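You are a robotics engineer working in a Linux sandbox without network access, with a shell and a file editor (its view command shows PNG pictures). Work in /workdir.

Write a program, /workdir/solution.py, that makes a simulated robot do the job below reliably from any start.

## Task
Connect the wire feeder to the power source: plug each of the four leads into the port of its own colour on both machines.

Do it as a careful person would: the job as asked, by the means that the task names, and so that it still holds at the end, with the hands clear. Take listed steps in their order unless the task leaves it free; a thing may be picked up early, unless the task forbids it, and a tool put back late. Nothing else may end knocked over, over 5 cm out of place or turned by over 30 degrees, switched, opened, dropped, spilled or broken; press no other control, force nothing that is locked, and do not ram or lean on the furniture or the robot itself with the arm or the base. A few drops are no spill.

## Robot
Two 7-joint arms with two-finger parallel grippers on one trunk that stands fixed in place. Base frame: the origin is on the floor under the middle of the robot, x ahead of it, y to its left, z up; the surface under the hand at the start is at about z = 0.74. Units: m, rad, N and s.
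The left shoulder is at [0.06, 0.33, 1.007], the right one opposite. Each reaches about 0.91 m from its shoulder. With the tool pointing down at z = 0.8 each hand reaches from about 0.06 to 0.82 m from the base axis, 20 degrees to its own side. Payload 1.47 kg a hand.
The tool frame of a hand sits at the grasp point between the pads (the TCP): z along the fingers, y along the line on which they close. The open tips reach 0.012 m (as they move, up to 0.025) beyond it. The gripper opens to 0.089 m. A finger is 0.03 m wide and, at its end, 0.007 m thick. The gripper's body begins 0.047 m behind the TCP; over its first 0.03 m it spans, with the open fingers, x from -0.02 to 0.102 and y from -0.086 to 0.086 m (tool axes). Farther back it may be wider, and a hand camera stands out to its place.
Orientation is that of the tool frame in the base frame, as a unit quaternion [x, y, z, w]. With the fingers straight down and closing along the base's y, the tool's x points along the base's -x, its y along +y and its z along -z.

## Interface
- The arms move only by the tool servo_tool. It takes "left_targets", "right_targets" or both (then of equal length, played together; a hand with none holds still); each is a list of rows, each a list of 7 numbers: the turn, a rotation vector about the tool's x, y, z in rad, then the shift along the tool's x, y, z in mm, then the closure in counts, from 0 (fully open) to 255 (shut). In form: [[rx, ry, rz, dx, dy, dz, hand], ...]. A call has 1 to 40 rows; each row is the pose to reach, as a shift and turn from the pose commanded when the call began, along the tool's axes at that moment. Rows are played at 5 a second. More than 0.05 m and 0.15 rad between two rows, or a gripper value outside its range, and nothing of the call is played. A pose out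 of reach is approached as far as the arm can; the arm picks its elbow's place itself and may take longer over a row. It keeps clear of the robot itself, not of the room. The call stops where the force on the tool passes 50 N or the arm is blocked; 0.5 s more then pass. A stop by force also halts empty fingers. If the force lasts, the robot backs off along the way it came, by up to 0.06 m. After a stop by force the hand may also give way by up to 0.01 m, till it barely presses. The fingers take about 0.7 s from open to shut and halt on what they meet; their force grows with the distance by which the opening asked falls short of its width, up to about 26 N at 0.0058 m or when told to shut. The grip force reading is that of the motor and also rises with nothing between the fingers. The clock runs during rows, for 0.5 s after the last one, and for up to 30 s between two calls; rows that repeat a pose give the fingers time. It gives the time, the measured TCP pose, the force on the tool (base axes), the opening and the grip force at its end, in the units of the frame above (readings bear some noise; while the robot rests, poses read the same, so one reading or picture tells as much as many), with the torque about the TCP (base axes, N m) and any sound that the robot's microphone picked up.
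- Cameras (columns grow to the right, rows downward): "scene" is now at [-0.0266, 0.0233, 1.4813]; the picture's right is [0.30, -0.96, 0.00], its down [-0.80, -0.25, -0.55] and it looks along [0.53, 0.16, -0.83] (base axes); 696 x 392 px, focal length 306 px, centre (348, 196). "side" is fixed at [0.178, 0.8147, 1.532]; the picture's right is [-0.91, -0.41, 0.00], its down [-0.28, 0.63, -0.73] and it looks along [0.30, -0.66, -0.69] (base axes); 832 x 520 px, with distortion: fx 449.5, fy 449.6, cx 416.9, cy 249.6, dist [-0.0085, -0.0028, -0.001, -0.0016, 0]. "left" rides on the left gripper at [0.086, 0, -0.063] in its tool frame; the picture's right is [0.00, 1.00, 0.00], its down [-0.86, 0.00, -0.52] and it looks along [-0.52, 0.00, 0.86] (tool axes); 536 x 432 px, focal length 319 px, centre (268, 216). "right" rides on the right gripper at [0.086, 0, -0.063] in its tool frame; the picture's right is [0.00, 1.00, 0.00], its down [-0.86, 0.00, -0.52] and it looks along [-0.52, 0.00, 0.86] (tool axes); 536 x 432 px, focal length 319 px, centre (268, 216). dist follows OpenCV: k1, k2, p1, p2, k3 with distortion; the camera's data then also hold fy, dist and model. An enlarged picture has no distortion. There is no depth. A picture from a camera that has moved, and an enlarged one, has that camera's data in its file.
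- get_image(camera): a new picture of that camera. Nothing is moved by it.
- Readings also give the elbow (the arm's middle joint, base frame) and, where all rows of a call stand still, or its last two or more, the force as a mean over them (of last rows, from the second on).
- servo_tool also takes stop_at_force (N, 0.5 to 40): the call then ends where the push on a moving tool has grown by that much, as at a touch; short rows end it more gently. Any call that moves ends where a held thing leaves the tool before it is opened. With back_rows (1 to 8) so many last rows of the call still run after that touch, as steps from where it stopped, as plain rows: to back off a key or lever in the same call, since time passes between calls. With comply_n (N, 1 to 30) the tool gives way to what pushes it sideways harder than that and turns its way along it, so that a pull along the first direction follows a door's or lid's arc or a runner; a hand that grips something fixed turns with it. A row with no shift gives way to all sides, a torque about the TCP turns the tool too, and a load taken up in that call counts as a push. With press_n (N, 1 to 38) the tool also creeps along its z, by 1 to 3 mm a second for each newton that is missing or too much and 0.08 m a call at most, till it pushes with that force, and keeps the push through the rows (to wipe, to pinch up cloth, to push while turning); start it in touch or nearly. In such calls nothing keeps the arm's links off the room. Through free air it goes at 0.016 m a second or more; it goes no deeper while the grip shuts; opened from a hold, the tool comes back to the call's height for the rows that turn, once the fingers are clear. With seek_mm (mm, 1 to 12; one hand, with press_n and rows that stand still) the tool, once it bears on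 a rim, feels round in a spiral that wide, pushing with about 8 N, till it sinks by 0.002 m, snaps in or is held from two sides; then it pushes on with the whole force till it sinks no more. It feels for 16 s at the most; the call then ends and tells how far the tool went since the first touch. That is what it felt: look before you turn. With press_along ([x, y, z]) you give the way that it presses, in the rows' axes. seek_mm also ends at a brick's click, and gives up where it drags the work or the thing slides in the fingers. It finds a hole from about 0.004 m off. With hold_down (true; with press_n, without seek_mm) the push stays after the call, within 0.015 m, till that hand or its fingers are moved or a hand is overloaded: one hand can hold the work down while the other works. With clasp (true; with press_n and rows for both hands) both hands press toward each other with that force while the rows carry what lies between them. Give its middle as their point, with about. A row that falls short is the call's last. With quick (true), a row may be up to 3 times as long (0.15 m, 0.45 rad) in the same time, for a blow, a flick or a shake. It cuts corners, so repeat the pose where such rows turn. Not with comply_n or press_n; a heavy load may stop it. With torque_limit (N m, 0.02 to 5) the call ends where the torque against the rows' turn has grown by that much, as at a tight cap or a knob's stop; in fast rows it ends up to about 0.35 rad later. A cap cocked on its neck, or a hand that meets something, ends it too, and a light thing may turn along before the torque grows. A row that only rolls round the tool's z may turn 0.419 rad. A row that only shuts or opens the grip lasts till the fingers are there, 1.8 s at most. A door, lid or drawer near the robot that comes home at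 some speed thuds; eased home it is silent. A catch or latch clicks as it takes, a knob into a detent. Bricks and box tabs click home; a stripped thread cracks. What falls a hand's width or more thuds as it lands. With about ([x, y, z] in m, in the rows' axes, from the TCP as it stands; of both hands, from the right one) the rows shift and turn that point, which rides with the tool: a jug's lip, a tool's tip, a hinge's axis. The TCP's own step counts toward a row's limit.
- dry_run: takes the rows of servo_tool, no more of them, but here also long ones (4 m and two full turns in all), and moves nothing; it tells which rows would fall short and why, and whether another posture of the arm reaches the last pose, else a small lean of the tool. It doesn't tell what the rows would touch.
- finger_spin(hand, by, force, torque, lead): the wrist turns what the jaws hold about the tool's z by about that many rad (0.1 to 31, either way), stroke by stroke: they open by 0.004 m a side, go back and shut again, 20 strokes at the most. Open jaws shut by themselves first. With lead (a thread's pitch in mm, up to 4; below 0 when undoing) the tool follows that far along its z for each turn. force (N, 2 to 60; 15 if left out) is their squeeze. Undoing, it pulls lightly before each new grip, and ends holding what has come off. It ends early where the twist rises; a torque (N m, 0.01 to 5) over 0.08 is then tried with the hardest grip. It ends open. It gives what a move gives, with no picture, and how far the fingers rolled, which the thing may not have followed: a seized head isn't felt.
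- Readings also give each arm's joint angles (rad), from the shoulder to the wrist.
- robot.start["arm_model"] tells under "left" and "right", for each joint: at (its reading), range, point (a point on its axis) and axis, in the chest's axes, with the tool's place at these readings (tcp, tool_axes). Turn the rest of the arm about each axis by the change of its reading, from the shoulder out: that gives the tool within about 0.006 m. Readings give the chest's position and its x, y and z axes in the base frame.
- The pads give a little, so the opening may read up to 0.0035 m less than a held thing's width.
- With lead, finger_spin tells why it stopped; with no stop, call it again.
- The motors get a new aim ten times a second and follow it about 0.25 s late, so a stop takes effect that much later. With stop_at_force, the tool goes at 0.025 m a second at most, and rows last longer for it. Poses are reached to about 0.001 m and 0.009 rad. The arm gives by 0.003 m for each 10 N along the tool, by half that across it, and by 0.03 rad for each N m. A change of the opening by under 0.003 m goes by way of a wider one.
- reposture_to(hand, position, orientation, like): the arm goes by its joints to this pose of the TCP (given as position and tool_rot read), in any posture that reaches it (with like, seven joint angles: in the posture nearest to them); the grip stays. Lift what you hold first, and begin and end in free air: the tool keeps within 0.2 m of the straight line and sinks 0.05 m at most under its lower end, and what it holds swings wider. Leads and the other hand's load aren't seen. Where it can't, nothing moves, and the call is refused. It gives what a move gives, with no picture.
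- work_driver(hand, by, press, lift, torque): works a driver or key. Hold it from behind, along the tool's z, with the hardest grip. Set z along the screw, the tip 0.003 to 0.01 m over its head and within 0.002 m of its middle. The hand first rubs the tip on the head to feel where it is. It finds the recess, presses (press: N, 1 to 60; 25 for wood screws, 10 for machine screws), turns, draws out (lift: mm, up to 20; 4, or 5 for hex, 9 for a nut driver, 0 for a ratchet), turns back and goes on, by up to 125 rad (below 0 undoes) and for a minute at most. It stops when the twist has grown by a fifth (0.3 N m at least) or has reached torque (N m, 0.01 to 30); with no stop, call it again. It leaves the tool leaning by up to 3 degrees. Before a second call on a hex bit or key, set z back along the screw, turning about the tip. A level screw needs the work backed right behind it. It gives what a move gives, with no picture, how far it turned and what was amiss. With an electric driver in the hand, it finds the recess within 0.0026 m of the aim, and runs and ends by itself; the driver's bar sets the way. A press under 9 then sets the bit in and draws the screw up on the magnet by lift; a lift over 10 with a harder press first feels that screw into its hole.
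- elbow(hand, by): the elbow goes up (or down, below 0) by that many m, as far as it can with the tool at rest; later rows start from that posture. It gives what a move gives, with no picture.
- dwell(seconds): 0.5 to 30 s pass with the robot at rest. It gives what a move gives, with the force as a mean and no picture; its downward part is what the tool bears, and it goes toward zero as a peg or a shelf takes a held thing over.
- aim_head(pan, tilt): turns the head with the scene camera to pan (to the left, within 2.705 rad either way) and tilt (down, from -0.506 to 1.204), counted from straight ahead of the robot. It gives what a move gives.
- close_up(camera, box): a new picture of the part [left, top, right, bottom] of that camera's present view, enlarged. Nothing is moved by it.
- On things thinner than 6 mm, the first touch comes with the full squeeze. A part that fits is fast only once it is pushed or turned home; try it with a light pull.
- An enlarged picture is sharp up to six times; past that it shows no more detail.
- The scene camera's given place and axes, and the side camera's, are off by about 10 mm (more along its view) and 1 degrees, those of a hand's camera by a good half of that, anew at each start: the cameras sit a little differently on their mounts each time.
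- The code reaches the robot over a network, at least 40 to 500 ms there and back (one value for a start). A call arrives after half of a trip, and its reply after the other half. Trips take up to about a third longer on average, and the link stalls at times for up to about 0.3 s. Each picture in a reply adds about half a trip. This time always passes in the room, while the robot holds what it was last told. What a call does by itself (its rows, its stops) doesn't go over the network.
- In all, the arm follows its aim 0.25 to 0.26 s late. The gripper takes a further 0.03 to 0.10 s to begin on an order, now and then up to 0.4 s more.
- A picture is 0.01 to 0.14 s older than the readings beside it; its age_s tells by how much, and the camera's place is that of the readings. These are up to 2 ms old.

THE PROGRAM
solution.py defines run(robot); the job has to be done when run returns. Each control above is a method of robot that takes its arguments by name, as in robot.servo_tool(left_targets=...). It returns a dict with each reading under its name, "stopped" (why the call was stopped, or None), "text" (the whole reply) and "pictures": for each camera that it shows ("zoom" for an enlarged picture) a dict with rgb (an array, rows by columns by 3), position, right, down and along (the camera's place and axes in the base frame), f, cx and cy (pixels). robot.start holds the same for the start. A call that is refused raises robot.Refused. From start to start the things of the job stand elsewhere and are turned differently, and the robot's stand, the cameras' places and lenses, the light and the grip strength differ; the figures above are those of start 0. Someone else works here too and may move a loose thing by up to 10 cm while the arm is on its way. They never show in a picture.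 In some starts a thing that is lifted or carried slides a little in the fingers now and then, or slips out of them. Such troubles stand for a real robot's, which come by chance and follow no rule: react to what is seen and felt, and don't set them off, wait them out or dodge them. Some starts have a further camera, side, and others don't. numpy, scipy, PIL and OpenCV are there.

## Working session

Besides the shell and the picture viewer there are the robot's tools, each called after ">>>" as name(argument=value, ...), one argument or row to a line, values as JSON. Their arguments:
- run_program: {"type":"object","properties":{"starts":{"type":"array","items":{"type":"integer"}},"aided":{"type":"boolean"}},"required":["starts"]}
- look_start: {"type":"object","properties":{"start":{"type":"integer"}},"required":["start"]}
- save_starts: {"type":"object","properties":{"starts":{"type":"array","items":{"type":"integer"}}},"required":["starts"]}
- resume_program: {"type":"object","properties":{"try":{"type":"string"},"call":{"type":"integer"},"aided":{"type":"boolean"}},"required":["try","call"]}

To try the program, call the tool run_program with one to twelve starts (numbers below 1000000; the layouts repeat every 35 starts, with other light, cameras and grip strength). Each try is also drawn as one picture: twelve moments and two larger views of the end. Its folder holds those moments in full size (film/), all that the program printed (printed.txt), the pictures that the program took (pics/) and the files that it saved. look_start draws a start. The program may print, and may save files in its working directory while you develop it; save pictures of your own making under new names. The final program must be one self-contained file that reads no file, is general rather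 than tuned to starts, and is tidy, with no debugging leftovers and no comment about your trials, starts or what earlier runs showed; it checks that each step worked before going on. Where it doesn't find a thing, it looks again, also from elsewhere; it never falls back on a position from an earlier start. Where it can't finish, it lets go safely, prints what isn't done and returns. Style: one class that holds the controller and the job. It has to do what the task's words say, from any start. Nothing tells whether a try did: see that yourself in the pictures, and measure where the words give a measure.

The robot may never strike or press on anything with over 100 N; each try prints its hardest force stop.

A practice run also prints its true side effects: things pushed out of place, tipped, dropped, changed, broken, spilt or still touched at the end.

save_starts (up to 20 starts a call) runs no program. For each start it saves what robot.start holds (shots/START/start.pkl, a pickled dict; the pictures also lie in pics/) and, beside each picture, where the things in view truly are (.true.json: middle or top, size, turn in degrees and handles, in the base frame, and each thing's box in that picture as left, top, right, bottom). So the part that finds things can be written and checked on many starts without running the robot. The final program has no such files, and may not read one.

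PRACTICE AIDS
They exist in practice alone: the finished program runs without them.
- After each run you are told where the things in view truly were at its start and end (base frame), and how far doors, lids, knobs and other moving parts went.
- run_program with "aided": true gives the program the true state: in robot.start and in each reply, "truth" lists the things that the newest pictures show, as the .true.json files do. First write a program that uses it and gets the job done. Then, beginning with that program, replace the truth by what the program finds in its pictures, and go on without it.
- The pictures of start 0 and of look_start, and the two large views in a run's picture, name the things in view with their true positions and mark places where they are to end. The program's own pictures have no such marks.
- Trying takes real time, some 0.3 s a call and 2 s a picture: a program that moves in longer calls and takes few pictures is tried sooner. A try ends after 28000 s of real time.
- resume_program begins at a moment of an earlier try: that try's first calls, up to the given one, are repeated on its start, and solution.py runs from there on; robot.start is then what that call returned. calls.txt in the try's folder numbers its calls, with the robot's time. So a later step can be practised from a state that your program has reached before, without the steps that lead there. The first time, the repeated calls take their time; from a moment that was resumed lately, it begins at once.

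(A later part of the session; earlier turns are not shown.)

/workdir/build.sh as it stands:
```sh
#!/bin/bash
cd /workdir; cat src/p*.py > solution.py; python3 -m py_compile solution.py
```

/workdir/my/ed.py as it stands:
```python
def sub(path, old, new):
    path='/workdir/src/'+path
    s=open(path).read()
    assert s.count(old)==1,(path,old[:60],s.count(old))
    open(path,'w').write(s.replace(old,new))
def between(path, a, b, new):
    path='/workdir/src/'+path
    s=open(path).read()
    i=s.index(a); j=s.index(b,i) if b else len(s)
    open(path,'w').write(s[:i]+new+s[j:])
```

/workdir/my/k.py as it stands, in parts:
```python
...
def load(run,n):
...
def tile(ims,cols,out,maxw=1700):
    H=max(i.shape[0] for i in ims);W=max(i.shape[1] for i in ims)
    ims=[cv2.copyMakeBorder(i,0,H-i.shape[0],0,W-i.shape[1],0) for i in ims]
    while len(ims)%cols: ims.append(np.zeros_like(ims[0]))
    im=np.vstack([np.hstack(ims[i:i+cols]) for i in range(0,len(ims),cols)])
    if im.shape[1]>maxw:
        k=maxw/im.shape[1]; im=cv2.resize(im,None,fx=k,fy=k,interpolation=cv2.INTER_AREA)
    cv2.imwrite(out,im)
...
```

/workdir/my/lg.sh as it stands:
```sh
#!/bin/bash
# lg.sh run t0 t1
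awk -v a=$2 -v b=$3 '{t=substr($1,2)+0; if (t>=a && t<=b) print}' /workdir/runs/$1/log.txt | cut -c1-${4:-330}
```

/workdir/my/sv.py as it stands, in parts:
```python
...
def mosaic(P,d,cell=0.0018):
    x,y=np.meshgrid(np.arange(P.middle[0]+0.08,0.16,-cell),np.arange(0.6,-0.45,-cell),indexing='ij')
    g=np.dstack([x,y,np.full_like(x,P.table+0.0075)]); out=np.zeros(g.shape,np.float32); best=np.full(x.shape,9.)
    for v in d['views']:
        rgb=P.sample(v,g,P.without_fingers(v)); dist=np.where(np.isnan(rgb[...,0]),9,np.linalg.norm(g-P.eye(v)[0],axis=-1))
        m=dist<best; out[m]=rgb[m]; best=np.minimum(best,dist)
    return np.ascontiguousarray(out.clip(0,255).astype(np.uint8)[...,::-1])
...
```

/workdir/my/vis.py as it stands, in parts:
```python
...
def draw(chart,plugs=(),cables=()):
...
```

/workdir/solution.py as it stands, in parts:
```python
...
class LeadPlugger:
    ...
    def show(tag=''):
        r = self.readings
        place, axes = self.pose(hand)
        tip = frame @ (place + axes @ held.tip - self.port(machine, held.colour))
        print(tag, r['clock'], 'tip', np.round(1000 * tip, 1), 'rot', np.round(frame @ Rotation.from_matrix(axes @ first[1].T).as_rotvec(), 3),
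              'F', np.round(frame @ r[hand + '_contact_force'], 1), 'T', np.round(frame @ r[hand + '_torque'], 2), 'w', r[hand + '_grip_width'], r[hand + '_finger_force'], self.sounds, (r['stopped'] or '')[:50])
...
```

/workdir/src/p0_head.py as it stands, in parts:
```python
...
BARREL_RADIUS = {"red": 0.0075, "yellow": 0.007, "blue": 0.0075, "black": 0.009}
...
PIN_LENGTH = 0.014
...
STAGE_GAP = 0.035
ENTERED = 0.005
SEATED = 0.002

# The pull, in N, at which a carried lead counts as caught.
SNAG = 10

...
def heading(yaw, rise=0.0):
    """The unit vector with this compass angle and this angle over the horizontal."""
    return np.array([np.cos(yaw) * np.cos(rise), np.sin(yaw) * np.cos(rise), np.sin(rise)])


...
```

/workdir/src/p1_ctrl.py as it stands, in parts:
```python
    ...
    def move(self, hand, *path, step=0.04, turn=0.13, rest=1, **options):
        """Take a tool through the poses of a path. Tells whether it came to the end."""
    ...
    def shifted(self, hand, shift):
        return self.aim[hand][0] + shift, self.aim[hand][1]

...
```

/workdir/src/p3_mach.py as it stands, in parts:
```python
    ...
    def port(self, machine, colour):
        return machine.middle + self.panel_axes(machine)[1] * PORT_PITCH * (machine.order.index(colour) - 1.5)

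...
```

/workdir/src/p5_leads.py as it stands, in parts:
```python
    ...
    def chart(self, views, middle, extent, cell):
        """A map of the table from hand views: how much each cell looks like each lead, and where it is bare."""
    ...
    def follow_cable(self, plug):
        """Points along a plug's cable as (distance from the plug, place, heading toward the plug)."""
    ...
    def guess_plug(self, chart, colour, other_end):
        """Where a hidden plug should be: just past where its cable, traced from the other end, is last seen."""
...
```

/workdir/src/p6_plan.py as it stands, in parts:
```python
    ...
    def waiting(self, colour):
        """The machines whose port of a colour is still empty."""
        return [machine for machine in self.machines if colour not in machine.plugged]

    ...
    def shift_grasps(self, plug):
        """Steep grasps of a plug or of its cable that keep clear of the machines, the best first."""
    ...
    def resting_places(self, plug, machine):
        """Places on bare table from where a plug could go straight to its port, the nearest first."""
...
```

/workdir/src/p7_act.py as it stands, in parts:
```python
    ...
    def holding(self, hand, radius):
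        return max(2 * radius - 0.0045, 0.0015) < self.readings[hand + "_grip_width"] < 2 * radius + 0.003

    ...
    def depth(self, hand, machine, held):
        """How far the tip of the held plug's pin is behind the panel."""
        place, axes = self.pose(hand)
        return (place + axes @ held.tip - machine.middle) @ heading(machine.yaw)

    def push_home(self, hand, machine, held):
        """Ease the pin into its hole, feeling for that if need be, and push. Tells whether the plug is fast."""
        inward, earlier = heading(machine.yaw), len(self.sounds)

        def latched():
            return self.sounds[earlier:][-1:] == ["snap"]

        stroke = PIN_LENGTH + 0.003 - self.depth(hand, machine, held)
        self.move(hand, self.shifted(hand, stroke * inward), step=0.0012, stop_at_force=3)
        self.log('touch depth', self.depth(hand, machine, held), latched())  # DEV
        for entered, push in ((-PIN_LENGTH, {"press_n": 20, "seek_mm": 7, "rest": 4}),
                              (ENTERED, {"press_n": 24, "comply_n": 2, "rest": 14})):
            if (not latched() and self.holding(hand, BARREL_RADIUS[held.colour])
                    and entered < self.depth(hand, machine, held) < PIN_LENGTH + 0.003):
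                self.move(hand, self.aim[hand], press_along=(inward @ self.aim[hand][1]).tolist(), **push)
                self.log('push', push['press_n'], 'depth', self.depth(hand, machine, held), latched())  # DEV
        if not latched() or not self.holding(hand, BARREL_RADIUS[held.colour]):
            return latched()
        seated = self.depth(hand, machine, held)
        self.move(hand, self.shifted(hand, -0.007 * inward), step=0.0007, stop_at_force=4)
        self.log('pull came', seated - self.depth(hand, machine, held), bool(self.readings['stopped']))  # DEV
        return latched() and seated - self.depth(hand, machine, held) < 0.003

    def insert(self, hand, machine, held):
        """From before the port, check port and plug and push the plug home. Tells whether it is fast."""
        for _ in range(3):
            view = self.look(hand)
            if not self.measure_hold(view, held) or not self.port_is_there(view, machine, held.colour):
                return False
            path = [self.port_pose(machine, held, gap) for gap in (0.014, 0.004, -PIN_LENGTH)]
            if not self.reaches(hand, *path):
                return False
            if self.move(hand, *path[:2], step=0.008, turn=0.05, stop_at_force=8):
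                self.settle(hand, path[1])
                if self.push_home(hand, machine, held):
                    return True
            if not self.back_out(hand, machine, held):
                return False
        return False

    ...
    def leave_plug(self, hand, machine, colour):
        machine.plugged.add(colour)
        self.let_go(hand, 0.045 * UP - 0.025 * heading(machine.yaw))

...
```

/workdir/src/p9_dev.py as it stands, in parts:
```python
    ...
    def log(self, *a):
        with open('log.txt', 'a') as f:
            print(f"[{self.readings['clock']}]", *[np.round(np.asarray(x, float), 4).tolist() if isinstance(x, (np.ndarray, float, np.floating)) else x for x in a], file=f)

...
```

>>> resume_program(
  try="013_start22",
  call=130,
)

```text
start 22: the program ran to its end; ended at 267 s after 2 calls; force stops 0; side effects: hook source is still touched; picture: runs/015_start22/film.png
truly, at the start (base frame, m): blue water hose middle [0.354, 0.213, 0.744]; blue plug middle [0.38, 0.514, 0.747], turned -5.0 degrees; blue plug middle [0.328, -0.088, 0.747], turned 175.0 degrees; yellow gas hose middle [0.374, 0.066, 0.743]; yellow plug middle [0.431, 0.363, 0.747], turned -11.0 degrees; yellow plug middle [0.314, -0.23, 0.747], turned 169.0 degrees; black power cable middle [0.516, 0.061, 0.744]; black plug middle [0.534, 0.364, 0.749], turned 0.0 degrees; black plug middle [0.479, -0.239, 0.749], turned 173.0 degrees; red return hose middle [0.495, 0.142, 0.745]; red plug middle [0.475, 0.444, 0.747], turned 3.0 degrees; red plug middle [0.531, -0.157, 0.748], turned -167.0 degrees
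truly, at the end (base frame, m): blue water hose middle [0.354, 0.213, 0.744]; blue plug middle [0.38, 0.514, 0.747], turned -5.0 degrees; blue plug middle [0.328, -0.088, 0.747], turned 175.0 degrees; yellow gas hose middle [0.369, 0.051, 0.743]; yellow plug middle [0.446, 0.341, 0.747], turned -19.0 degrees; yellow plug middle [0.31, -0.245, 0.747], turned 167.0 degrees; black power cable middle [0.418, 0.056, 0.744]; black plug middle [0.483, 0.346, 0.749], turned -23.0 degrees; black plug middle [0.421, -0.245, 0.749], turned -172.0 degrees; red return hose middle [0.422, 0.074, 0.758]; red plug middle [0.572, 0.268, 0.789], turned 91.0 degrees; red plug middle [0.434, -0.212, 0.748], turned 8.0 degrees; power source middle [0.717, 0.307, 0.855], turned -87.0 degrees; wire feeder middle [0.684, -0.037, 0.835], turned -92.0 degrees
start 247.9 tip [-3.5 -1.1  0.1] rot [0. 0. 0.] F [ 0.2  0.1 -0.4] T [-0.02  0.    0.03] w 0.0146 22.9 [] 
touch 250.3 tip [ 1.8 -0.5 -0.5] rot [0. 0. 0.] F [0.7 0.9 0.8] T [ 0.02 -0.06  0.06] w 0.0146 23.2 [] stopped in row 8 (left hand): the force on the too
seek 267.0 tip [16.3  3.3  9. ] rot [-0.062  0.001 -0.015] F [-0.4  0.  -0.5] T [0.   0.01 0.04] w 0.0002 17.3 [] stopped in row 5 (left hand): the held thing left 
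clock: 267.0
left_position: [0.5605, 0.2717, 0.8256]
left_tool_rot: [0.894, 0.033, 0.445, 0.019]
left_contact_force: [-0.4, 0.0, -0.5]
left_mean force: [-7.4, 0.1, 1.03]
left_torque: [0.0, 0.01, 0.04]
left_grip_width: 0.0002
left_finger_force: 17.3
left_joint angles: [-0.274, 0.199, 0.387, 2.414, -2.819, 0.403, 2.925]
left_elbow: [0.1697, 0.3411, 1.286]
right_position: [0.3867, -0.1464, 1.099]
right_tool_rot: [0.98, -0.001, 0.198, 0.0]
right_contact_force: [-1.0, 0.2, 0.2]
right_mean force: [0.02, -0.01, 0.0]
right_torque: [0.0, -0.01, 0.0]
right_grip_width: 0.0887
right_finger_force: 0.1
right_joint angles: [0.052, -0.703, 0.424, 2.34, 0.117, 1.091, 0.403]
right_elbow: [-0.0938, -0.3165, 1.2591]
left joints allow a turn about the tool's z of: [6.283, -0.175]
the left tool went since the first touch: [0.0081, 0.0068, 0.0097]
chest position: [0.0, -0.0002, 1.0069]
chest axes: [[1.0, 0.0, 0.0], [0.0, 1.0, 0.0], [0.0, 0.0, 1.0]]
head pan, tilt: [0.098, 0.85]
stopped in row 5 (left hand): the held thing left the tool; the commanded pose is now the measured one
```

```bash
cd /workdir && cat > my/x.py <<'EOF'
show('start')
along = lambda: (inward @ self.aim[hand][1]).tolist()
self.move(hand, self.shifted(hand, 0.02 * inward), step=0.0012, stop_at_force=3); show('touch')
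for n in (6, 10, 14, 18, 22, 26):
    self.move(hand, self.aim[hand], press_along=along(), press_n=n, comply_n=1, rest=7); show(f'press {n}')
    if self.sounds: break
EOF
my/exp.sh 013_start22 12 my/x.py
```

```text
(no output)
```

>>> resume_program(
  try="013_start22",
  call=130,
)

```text
start 22: the program ran to its end; ended at 260 s after 5 calls; force stops 0; side effects: hook warm lead a is still touched; picture: runs/016_start22/film.png
truly, at the start (base frame, m): blue water hose middle [0.354, 0.213, 0.744]; blue plug middle [0.38, 0.514, 0.747], turned -5.0 degrees; blue plug middle [0.328, -0.088, 0.747], turned 175.0 degrees; yellow gas hose middle [0.374, 0.066, 0.743]; yellow plug middle [0.431, 0.363, 0.747], turned -11.0 degrees; yellow plug middle [0.314, -0.23, 0.747], turned 169.0 degrees; black power cable middle [0.516, 0.061, 0.744]; black plug middle [0.534, 0.364, 0.749], turned 0.0 degrees; black plug middle [0.479, -0.239, 0.749], turned 173.0 degrees; red return hose middle [0.495, 0.142, 0.745]; red plug middle [0.475, 0.444, 0.747], turned 3.0 degrees; red plug middle [0.531, -0.157, 0.748], turned -167.0 degrees
truly, at the end (base frame, m): blue water hose middle [0.354, 0.213, 0.744]; blue plug middle [0.38, 0.514, 0.747], turned -5.0 degrees; blue plug middle [0.328, -0.088, 0.747], turned 175.0 degrees; yellow gas hose middle [0.369, 0.051, 0.743]; yellow plug middle [0.446, 0.341, 0.747], turned -19.0 degrees; yellow plug middle [0.31, -0.245, 0.747], turned 167.0 degrees; black power cable middle [0.418, 0.056, 0.744]; black plug middle [0.483, 0.346, 0.749], turned -23.0 degrees; black plug middle [0.421, -0.245, 0.749], turned -172.0 degrees; red return hose middle [0.426, 0.073, 0.758]; red plug middle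 [0.576, 0.267, 0.789], turned 94.0 degrees; red plug middle [0.435, -0.211, 0.748], turned 6.0 degrees; power source middle [0.717, 0.307, 0.855], turned -87.0 degrees; wire feeder middle [0.684, -0.037, 0.835], turned -92.0 degrees
start 247.9 tip [-3.5 -1.1  0.1] rot [0. 0. 0.] F [ 0.2  0.1 -0.4] T [-0.02  0.    0.03] w 0.0146 22.9 [] 
touch 250.3 tip [ 1.4 -0.8 -0.1] rot [0. 0. 0.] F [0.9 0.1 0.3] T [-0.   -0.05  0.02] w 0.0146 23.2 [] stopped in row 8 (left hand): the force on the too
press 6 252.8 tip [ 6.5 -0.5 -1.2] rot [ 0.001  0.009 -0.002] F [-3.1  0.3 -1.2] T [0.02 0.1  0.05] w 0.0146 23.4 [] 
press 10 255.2 tip [ 8.7 -0.7 -1.9] rot [0.003 0.027 0.001] F [-10.1  -0.3   0.8] T [-0.04  0.22  0.02] w 0.0146 22.8 [] 
press 14 257.7 tip [ 9.9 -0.4 -2.7] rot [0.005 0.037 0.002] F [-14.7   0.4   0.8] T [ 0.04  0.37 -0.03] w 0.0146 22.9 [] 
press 18 260.1 tip [13.6 -0.3 -2.4] rot [ 0.006  0.049 -0.005] F [-15.4   0.4   0.2] T [ 0.02  0.42 -0.03] w 0.0146 23.4 ['snap']
```

```bash
cd /workdir && python3 - <<'EOF'
import sys; sys.path.insert(0,'my')
from ed import *
between('p7_act.py','    def push_home(','    def insert(','''    def press(self, hand, way, force, **options):
        """Push with a force for a moment."""
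        self.move(hand, self.aim[hand], press_along=(way @ self.aim[hand][1]).tolist(), press_n=force, rest=6, **options)

    def push_home(self, hand, machine, held):
        """Ease the pin into its hole, push harder and harder till it snaps in, and try it with a light pull.

        Tells whether the plug is fast.
        """
        inward, earlier, radius = heading(machine.yaw), len(self.sounds), BARREL_RADIUS[held.colour]

        def latched():
            return self.sounds[earlier:][-1:] == ["snap"]

        stroke = PIN_LENGTH + 0.003 - self.depth(hand, machine, held)
        self.move(hand, self.shifted(hand, stroke * inward), step=0.0012, stop_at_force=3)
        self.log('touch depth', self.depth(hand, machine, held), latched())  # DEV
        for force in PUSHES:
            if latched() or not self.holding(hand, radius) or self.depth(hand, machine, held) > PIN_LENGTH + 0.004:
                break
            self.press(hand, inward, force, comply_n=1)
            if force == PUSHES[0] and self.depth(hand, machine, held) < ENTERED:
                self.log('SEEK at', self.depth(hand, machine, held))  # DEV
                self.press(hand, inward, force, seek_mm=5)
            self.log('push', force, 'depth', self.depth(hand, machine, held), latched())  # DEV
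        if latched() and self.holding(hand, radius):
            seated = self.depth(hand, machine, held)
            self.press(hand, -inward, 3, comply_n=1)
            self.log('pull came', seated - self.depth(hand, machine, held))  # DEV
            return latched() and seated - self.depth(hand, machine, held) < 0.005
        return latched()

''')
sub('p0_head.py','ENTERED = 0.005','ENTERED = 0.004')
sub('p0_head.py','''# The pull, in N, at which a carried lead counts as caught.
''','''# In N: the pushes that are tried on a plug in turn, and the pull at which a carried lead counts as caught.
PUSHES = (8, 14, 18, 22, 26)
''')
EOF
cat > my/x.py <<'EOF'
show('start')
old = self.press
def press(hand, way, force, **k):
    old(hand, way, force, **k); show(f'press {force} {list(k)[0][:4]}')
self.press = press
print(self.push_home(hand, machine, held))
self.leave_plug(hand, machine, held.colour); show('left')
EOF
my/exp.sh 013_start17 33 my/x.py
for a in "013_start21 185.2" "013_start16 456.3" "013_start14 463.1" "013_start23 178.9" "013_start15 99.0" "012_start11 226.6"; do set -- $a; echo $a $(grep -B1 " $2 s" runs/$1/calls.txt | head -1) $(my/lg.sh $1 0 $2 | grep "kept.*inhand" | tail -1); done
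```

```text
013_start21 185.2 102 182.9 s servo_tool [176.2] kept 10 inhand
013_start16 456.3 253 453.9 s servo_tool [447.6] kept 31 inhand
013_start14 463.1 229 461.0 s servo_tool [453.0] kept 28 inhand
013_start23 178.9 103 176.4 s servo_tool [172.6] kept 10 inhand
013_start15 99.0 65 96.9 s servo_tool [91.3] kept 4 inhand
012_start11 226.6 148 224.6 s servo_tool [219.2] kept 16 inhand
```

>>> resume_program(
  try="013_start17",
  call=251,
)

```text
start 17: the program ran to its end; ended at 430 s after 7 calls; force stops 0; side effects: none; picture: runs/017_start17/film.png
truly, at the start (base frame, m): blue water hose middle [0.287, 0.017, 0.744]; blue plug middle [0.268, 0.318, 0.747], turned 4.0 degrees; blue plug middle [0.307, -0.285, 0.747], turned -176.0 degrees; yellow gas hose middle [0.397, -0.019, 0.743]; yellow plug middle [0.368, 0.28, 0.747], turned 1.0 degrees; yellow plug middle [0.432, -0.319, 0.747], turned -177.0 degrees; black power cable middle [0.394, -0.045, 0.746]; black plug middle [0.426, 0.256, 0.749], turned -5.0 degrees; black plug middle [0.356, -0.345, 0.749], turned 172.0 degrees; red return hose middle [0.451, 0.086, 0.744]; red plug middle [0.457, 0.388, 0.747], turned -2.0 degrees; red plug middle [0.44, -0.216, 0.747], turned 178.0 degrees
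truly, at the end (base frame, m): blue water hose middle [0.357, 0.049, 0.755]; blue plug middle [0.265, 0.326, 0.748], turned 7.0 degrees; blue plug middle [0.558, -0.143, 0.79], turned -96.0 degrees; yellow gas hose middle [0.436, 0.053, 0.764]; yellow plug middle [0.594, 0.086, 0.79], turned -79.0 degrees; yellow plug middle [0.571, -0.016, 0.79], turned -95.0 degrees; black power cable middle [0.426, 0.098, 0.764]; black plug middle [0.556, 0.274, 0.79], turned -79.0 degrees; black plug middle [0.565, -0.079, 0.79], turned -96.0 degrees; red return hose middle [0.436, -0.026, 0.761]; red plug middle [0.581, 0.149, 0.79], turned -79.0 degrees; red plug middle [0.552, -0.207, 0.79], turned -96.0 degrees; wire feeder middle [0.704, -0.125, 0.835], turned -96.0 degrees; power source middle [0.715, 0.208, 0.855], turned -79.0 degrees
truly, parts that move: white sample box lid flap turns from 90 (shut) to 0 (open) degrees: 0 at the start, 0 to 0 on the way, 0 at the end
start 417.0 tip [-3.8 -0.4  0. ] rot [0. 0. 0.] F [ 0.3 -0.5 -0.1] T [ 0.02 -0.01  0.  ] w 0.0147 27.7 [] 
press 8 comp 420.9 tip [ 7.9  0.1 -0.3] rot [-0.001  0.006  0.002] F [-6.1  0.3  0.5] T [0.03 0.11 0.03] w 0.0147 27.9 [] 
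press 14 comp 422.9 tip [10.1  0.3 -1.4] rot [-0.004  0.015  0.003] F [-12.7  -0.3   1.7] T [-0.    0.24 -0.01] w 0.0147 27.7 [] 
press 18 comp 424.9 tip [14.9  0.3 -1.6] rot [-0.002  0.033  0.004] F [-16.8  -1.2   1.5] T [-0.01  0.36 -0.02] w 0.0147 28.3 ['snap'] 
press 3 comp 426.8 tip [14.7  0.2  1.4] rot [ 0.003 -0.025  0.001] F [ 6.  -0.2 -1.5] T [-0.04 -0.1  -0.02] w 0.0147 27.9 ['snap'] 
True
left 430.2 tip [-12.7  -0.3  48.9] rot [ 0.003 -0.028  0.001] F [-0.8  0.2  0.6] T [-0.01  0.05  0.02] w 0.0248 0.0 ['snap']
```

```bash
cd /workdir && python3 - <<'EOF'
import sys; sys.path.insert(0,'my')
from ed import *
sub('p7_act.py','''        if latched() and self.holding(hand, radius):
            seated = self.depth(hand, machine, held)
''','''        if self.holding(hand, radius) and self.depth(hand, machine, held) < PIN_LENGTH + 0.006:
            self.press(hand, inward, 3, comply_n=1)
        if latched() and self.holding(hand, radius):
            seated = self.depth(hand, machine, held)
''')
EOF
my/exp.sh 013_start15 4 my/x.py
```

```text
(no output)
```

>>> resume_program(
  try="013_start15",
  call=65,
)

```text
start 15: the program ran to its end; ended at 119 s after 10 calls; force stops 0; side effects: none; picture: runs/018_start15/film.png
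truly, at the start (base frame, m): blue water hose middle [0.372, 0.099, 0.744]; blue plug middle [0.393, 0.401, 0.747], turned -4.0 degrees; blue plug middle [0.351, -0.202, 0.747], turned 176.0 degrees; yellow gas hose middle [0.547, 0.181, 0.743]; yellow plug middle [0.53, 0.481, 0.747], turned -1.0 degrees; yellow plug middle [0.547, -0.118, 0.747], turned 172.0 degrees; black power cable middle [0.52, 0.057, 0.746]; black plug middle [0.573, 0.351, 0.749], turned -21.0 degrees; black plug middle [0.51, -0.245, 0.749], turned -179.0 degrees; red return hose middle [0.465, 0.051, 0.744]; red plug middle [0.479, 0.353, 0.747], turned -3.0 degrees; red plug middle [0.445, -0.25, 0.747], turned 177.0 degrees
truly, at the end (base frame, m): blue water hose middle [0.372, 0.099, 0.744]; blue plug middle [0.393, 0.401, 0.747], turned -4.0 degrees; blue plug middle [0.351, -0.202, 0.747], turned 176.0 degrees; yellow gas hose middle [0.562, 0.127, 0.761]; yellow plug middle [0.644, 0.21, 0.791], turned -87.0 degrees; yellow plug middle [0.539, -0.123, 0.747], turned 155.0 degrees; black power cable middle [0.522, 0.057, 0.746]; black plug middle [0.575, 0.352, 0.749], turned -18.0 degrees; black plug middle [0.512, -0.245, 0.749], turned -179.0 degrees; red return hose middle [0.465, 0.051, 0.744]; red plug middle [0.479, 0.353, 0.747], turned -3.0 degrees; red plug middle [0.445, -0.25, 0.747], turned 177.0 degrees; power source middle [0.78, 0.317, 0.855], turned -85.0 degrees; wire feeder middle [0.803, -0.014, 0.835], turned -85.0 degrees
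truly, parts that move: white sample box left lid wing turns from 90 (shut) to 0 (open) degrees: 0 at the start, 0 to 0 on the way, 0 at the end; white sample box lid flap turns from 90 (shut) to 0 (open) degrees: 0 at the start, 0 to 0 on the way, 0 at the end
start 96.9 tip [-3.9 -1.4 -0.1] rot [0. 0. 0.] F [-0.4 -0.8 -0.5] T [ 0.02  0.04 -0.05] w 0.014 28.1 [] 
press 8 comp 101.1 tip [ 1.  -0.7  0.3] rot [ 0.001  0.015 -0.002] F [-6.5  0.1  0.5] T [ 0.    0.14 -0.05] w 0.014 28.1 [] 
press 8 seek 105.6 tip [ 6.6 -0.2  4.5] rot [-0.004  0.    -0.006] F [ 0.9 -0.1 -0.7] T [ 0.02 -0.03 -0.03] w 0.014 28.1 [] stopped in row 7 (left hand): it sank and bears ag
press 14 comp 107.8 tip [ 8.8 -0.3  2.6] rot [-0.005  0.031 -0.005] F [-11.4   0.1   0.1] T [-0.03  0.24 -0.06] w 0.014 27.7 [] 
press 18 comp 109.9 tip [10.2 -0.6  1. ] rot [-0.002  0.039 -0.008] F [-16.5   0.2   0. ] T [-0.02  0.34  0.01] w 0.014 27.9 [] 
press 22 comp 112.0 tip [14.5 -0.6  0.3] rot [-0.     0.041 -0.005] F [-22.2  -0.5  -0.6] T [0.01 0.26 0.06] w 0.014 27.2 ['snap'] 
press 3 comp 114.0 tip [14.7 -0.4  0.9] rot [-0.001  0.018 -0.005] F [-2.7 -0.3 -3. ] T [ 0.01  0.1  -0.02] w 0.014 28.5 ['snap'] 
press 3 comp 116.1 tip [14.6 -0.3  1.1] rot [-0.004  0.006 -0.004] F [ 2.8 -0.7 -1.4] T [-0.03 -0.07 -0.02] w 0.014 28.2 ['snap'] 
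True
left 119.2 tip [-11.9  -0.8  45.2] rot [-0.004  0.006 -0.004] F [-0.   0.7  1.2] T [0.   0.01 0.01] w 0.0245 0.1 ['snap']
```

```bash
cd /workdir && ./build.sh && grep -n "errands\|rests\|kept.*survey" runs/013_start15/log.txt | tail -14 | cut -c1-200; python3 my/sv.py 013_start15 2 142 143; cat my/sv.py my/b.py
```

```text
848:[1415.0] errands black(0.640,0.244,-24,0.00)
849:[1415.0] rests 4 grasps 0
881:[1434.3] kept 146 survey
884:[1440.2] kept 147 survey
887:[1447.6] kept 148 survey
890:[1454.2] kept 149 survey
891:[1454.2] errands black(0.640,0.244,-24,0.00)
892:[1454.2] rests 4 grasps 0
894:[1454.2] kept 150 survey
897:[1463.3] kept 151 survey
900:[1470.6] kept 152 survey
903:[1476.5] kept 153 survey
904:[1476.5] errands black(0.640,0.242,-26,0.00)
905:[1476.5] rests 4 grasps 0
"""sv.py run cols n... : top-down mosaics of surveys"""
import sys; sys.path.insert(0,'/workdir/my')
from k import *
def mosaic(P,d,cell=0.0018):
    x,y=np.meshgrid(np.arange(P.middle[0]+0.08,0.16,-cell),np.arange(0.6,-0.45,-cell),indexing='ij')
    g=np.dstack([x,y,np.full_like(x,P.table+0.0075)]); out=np.zeros(g.shape,np.float32); best=np.full(x.shape,9.)
    for v in d['views']:
        rgb=P.sample(v,g,P.without_fingers(v)); dist=np.where(np.isnan(rgb[...,0]),9,np.linalg.norm(g-P.eye(v)[0],axis=-1))
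        m=dist<best; out[m]=rgb[m]; best=np.minimum(best,dist)
    return np.ascontiguousarray(out.clip(0,255).astype(np.uint8)[...,::-1])
if __name__=='__main__':
    run=sys.argv[1]; ims=[]
    ns=sys.argv[3:] or [f.split('/')[-1][1:4] for f in sorted(glob.glob(f'/workdir/runs/{run}/k*survey.pkl'))]
    for n in ns:
        P,d=load(run,n); im=mosaic(P,d); cv2.putText(im,f"{n} t{d['clock']:.0f}",(5,18),0,0.6,(0,255,255),2); ims.append(im)
    tile(ims,int(sys.argv[2]),'/workdir/my/out.png',1800)
import sys; sys.path.insert(0,'/workdir/my')
from k import *; import vis, itertools
ims=[]
for run,n,col in (('012_start14',36,'black'),('012_start14',39,'black'),('012_start14',41,'black'),('012_start14',44,'black'),('010_start13',17,'yellow'),('010_start13',38,'yellow'),('010_start2',51,'yellow'),('010_start2',68,'yellow')):
    P,d=load(run,n);P.table_outline=np.zeros((0,2))
    ch=P.chart(d['views'],P.middle-(0.15,0,0),np.array([0.4,0.72]),0.00125)
    known=[P.port(m,col) for m in P.machines if col in m.plugged][0]
    g=P.guess_plug(ch,col,known); rests=list(itertools.islice(P.resting_places(g,P.waiting(col)[0]),4)); gr=list(itertools.islice(P.shift_grasps(g),3))
    print(run,n,g.place.round(3),round(np.degrees(g.yaw)),g.traced,len(rests),[(x.spot[:2].round(2).tolist(),int(x.clutter)) for x in gr])
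    for i,r in enumerate(rests): r.score=i+1
    ims.append(vis.draw(ch,[g,*rests],[P.follow_cable(g)])[150:620,150:950])
tile(ims,2,'my/out.png')
```

View /workdir/my/out.png

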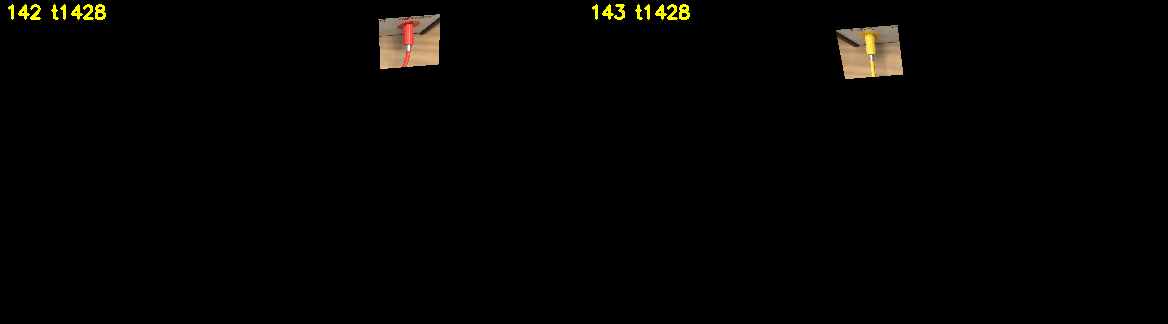

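```bash
cd /workdir && cat > my/b.py <<'EOF'
import sys; sys.path.insert(0,'/workdir/my')
from k import *; import vis, itertools, sv
ims=[]
cases=(('013_start15',146,'black'),('013_start15',148,'black'),('012_start14',36,'black'),('012_start14',41,'black'),('010_start13',17,'yellow'),('010_start13',38,'yellow'),('010_start2',51,'yellow'),('010_start2',68,'yellow'))
for run,n,col in cases[:int(sys.argv[1])]:
    P,d=load(run,n);P.table_outline=np.zeros((0,2))
    ch=P.chart(d['views'],P.middle-(0.15,0,0),np.array([0.4,0.72]),0.00125)
    known=[P.port(m,col) for m in P.machines if col in m.plugged][0]
    g=P.guess_plug(ch,col,known); rests=list(itertools.islice(P.resting_places(g,P.waiting(col)[0]),4)); gr=list(itertools.islice(P.shift_grasps(g),3))
    print(run,n,g.place.round(3),round(np.degrees(g.yaw)),g.traced,len(rests),[(x.spot[:2].round(2).tolist(),int(x.clutter)) for x in gr])
    for i,r in enumerate(rests): r.score=i+1
    ims.append(vis.draw(ch,[g,*rests],[P.follow_cable(g)])[150:620,150:950])
    if len(sys.argv)>2: ims.append(sv.mosaic(P,d,0.00125)[:470,:800])
tile(ims,2,'my/out.png')
EOF
python3 my/b.py 2 m
```

```text
013_start15 146 [0.6   0.252 0.749] 0 135 4 [([0.52, 0.24], 112), ([0.54, 0.25], 121), ([0.55, 0.25], 234)]
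013_start15 148 [0.641 0.257 0.749] -7 105 4 [([0.58, 0.27], 357)]
```

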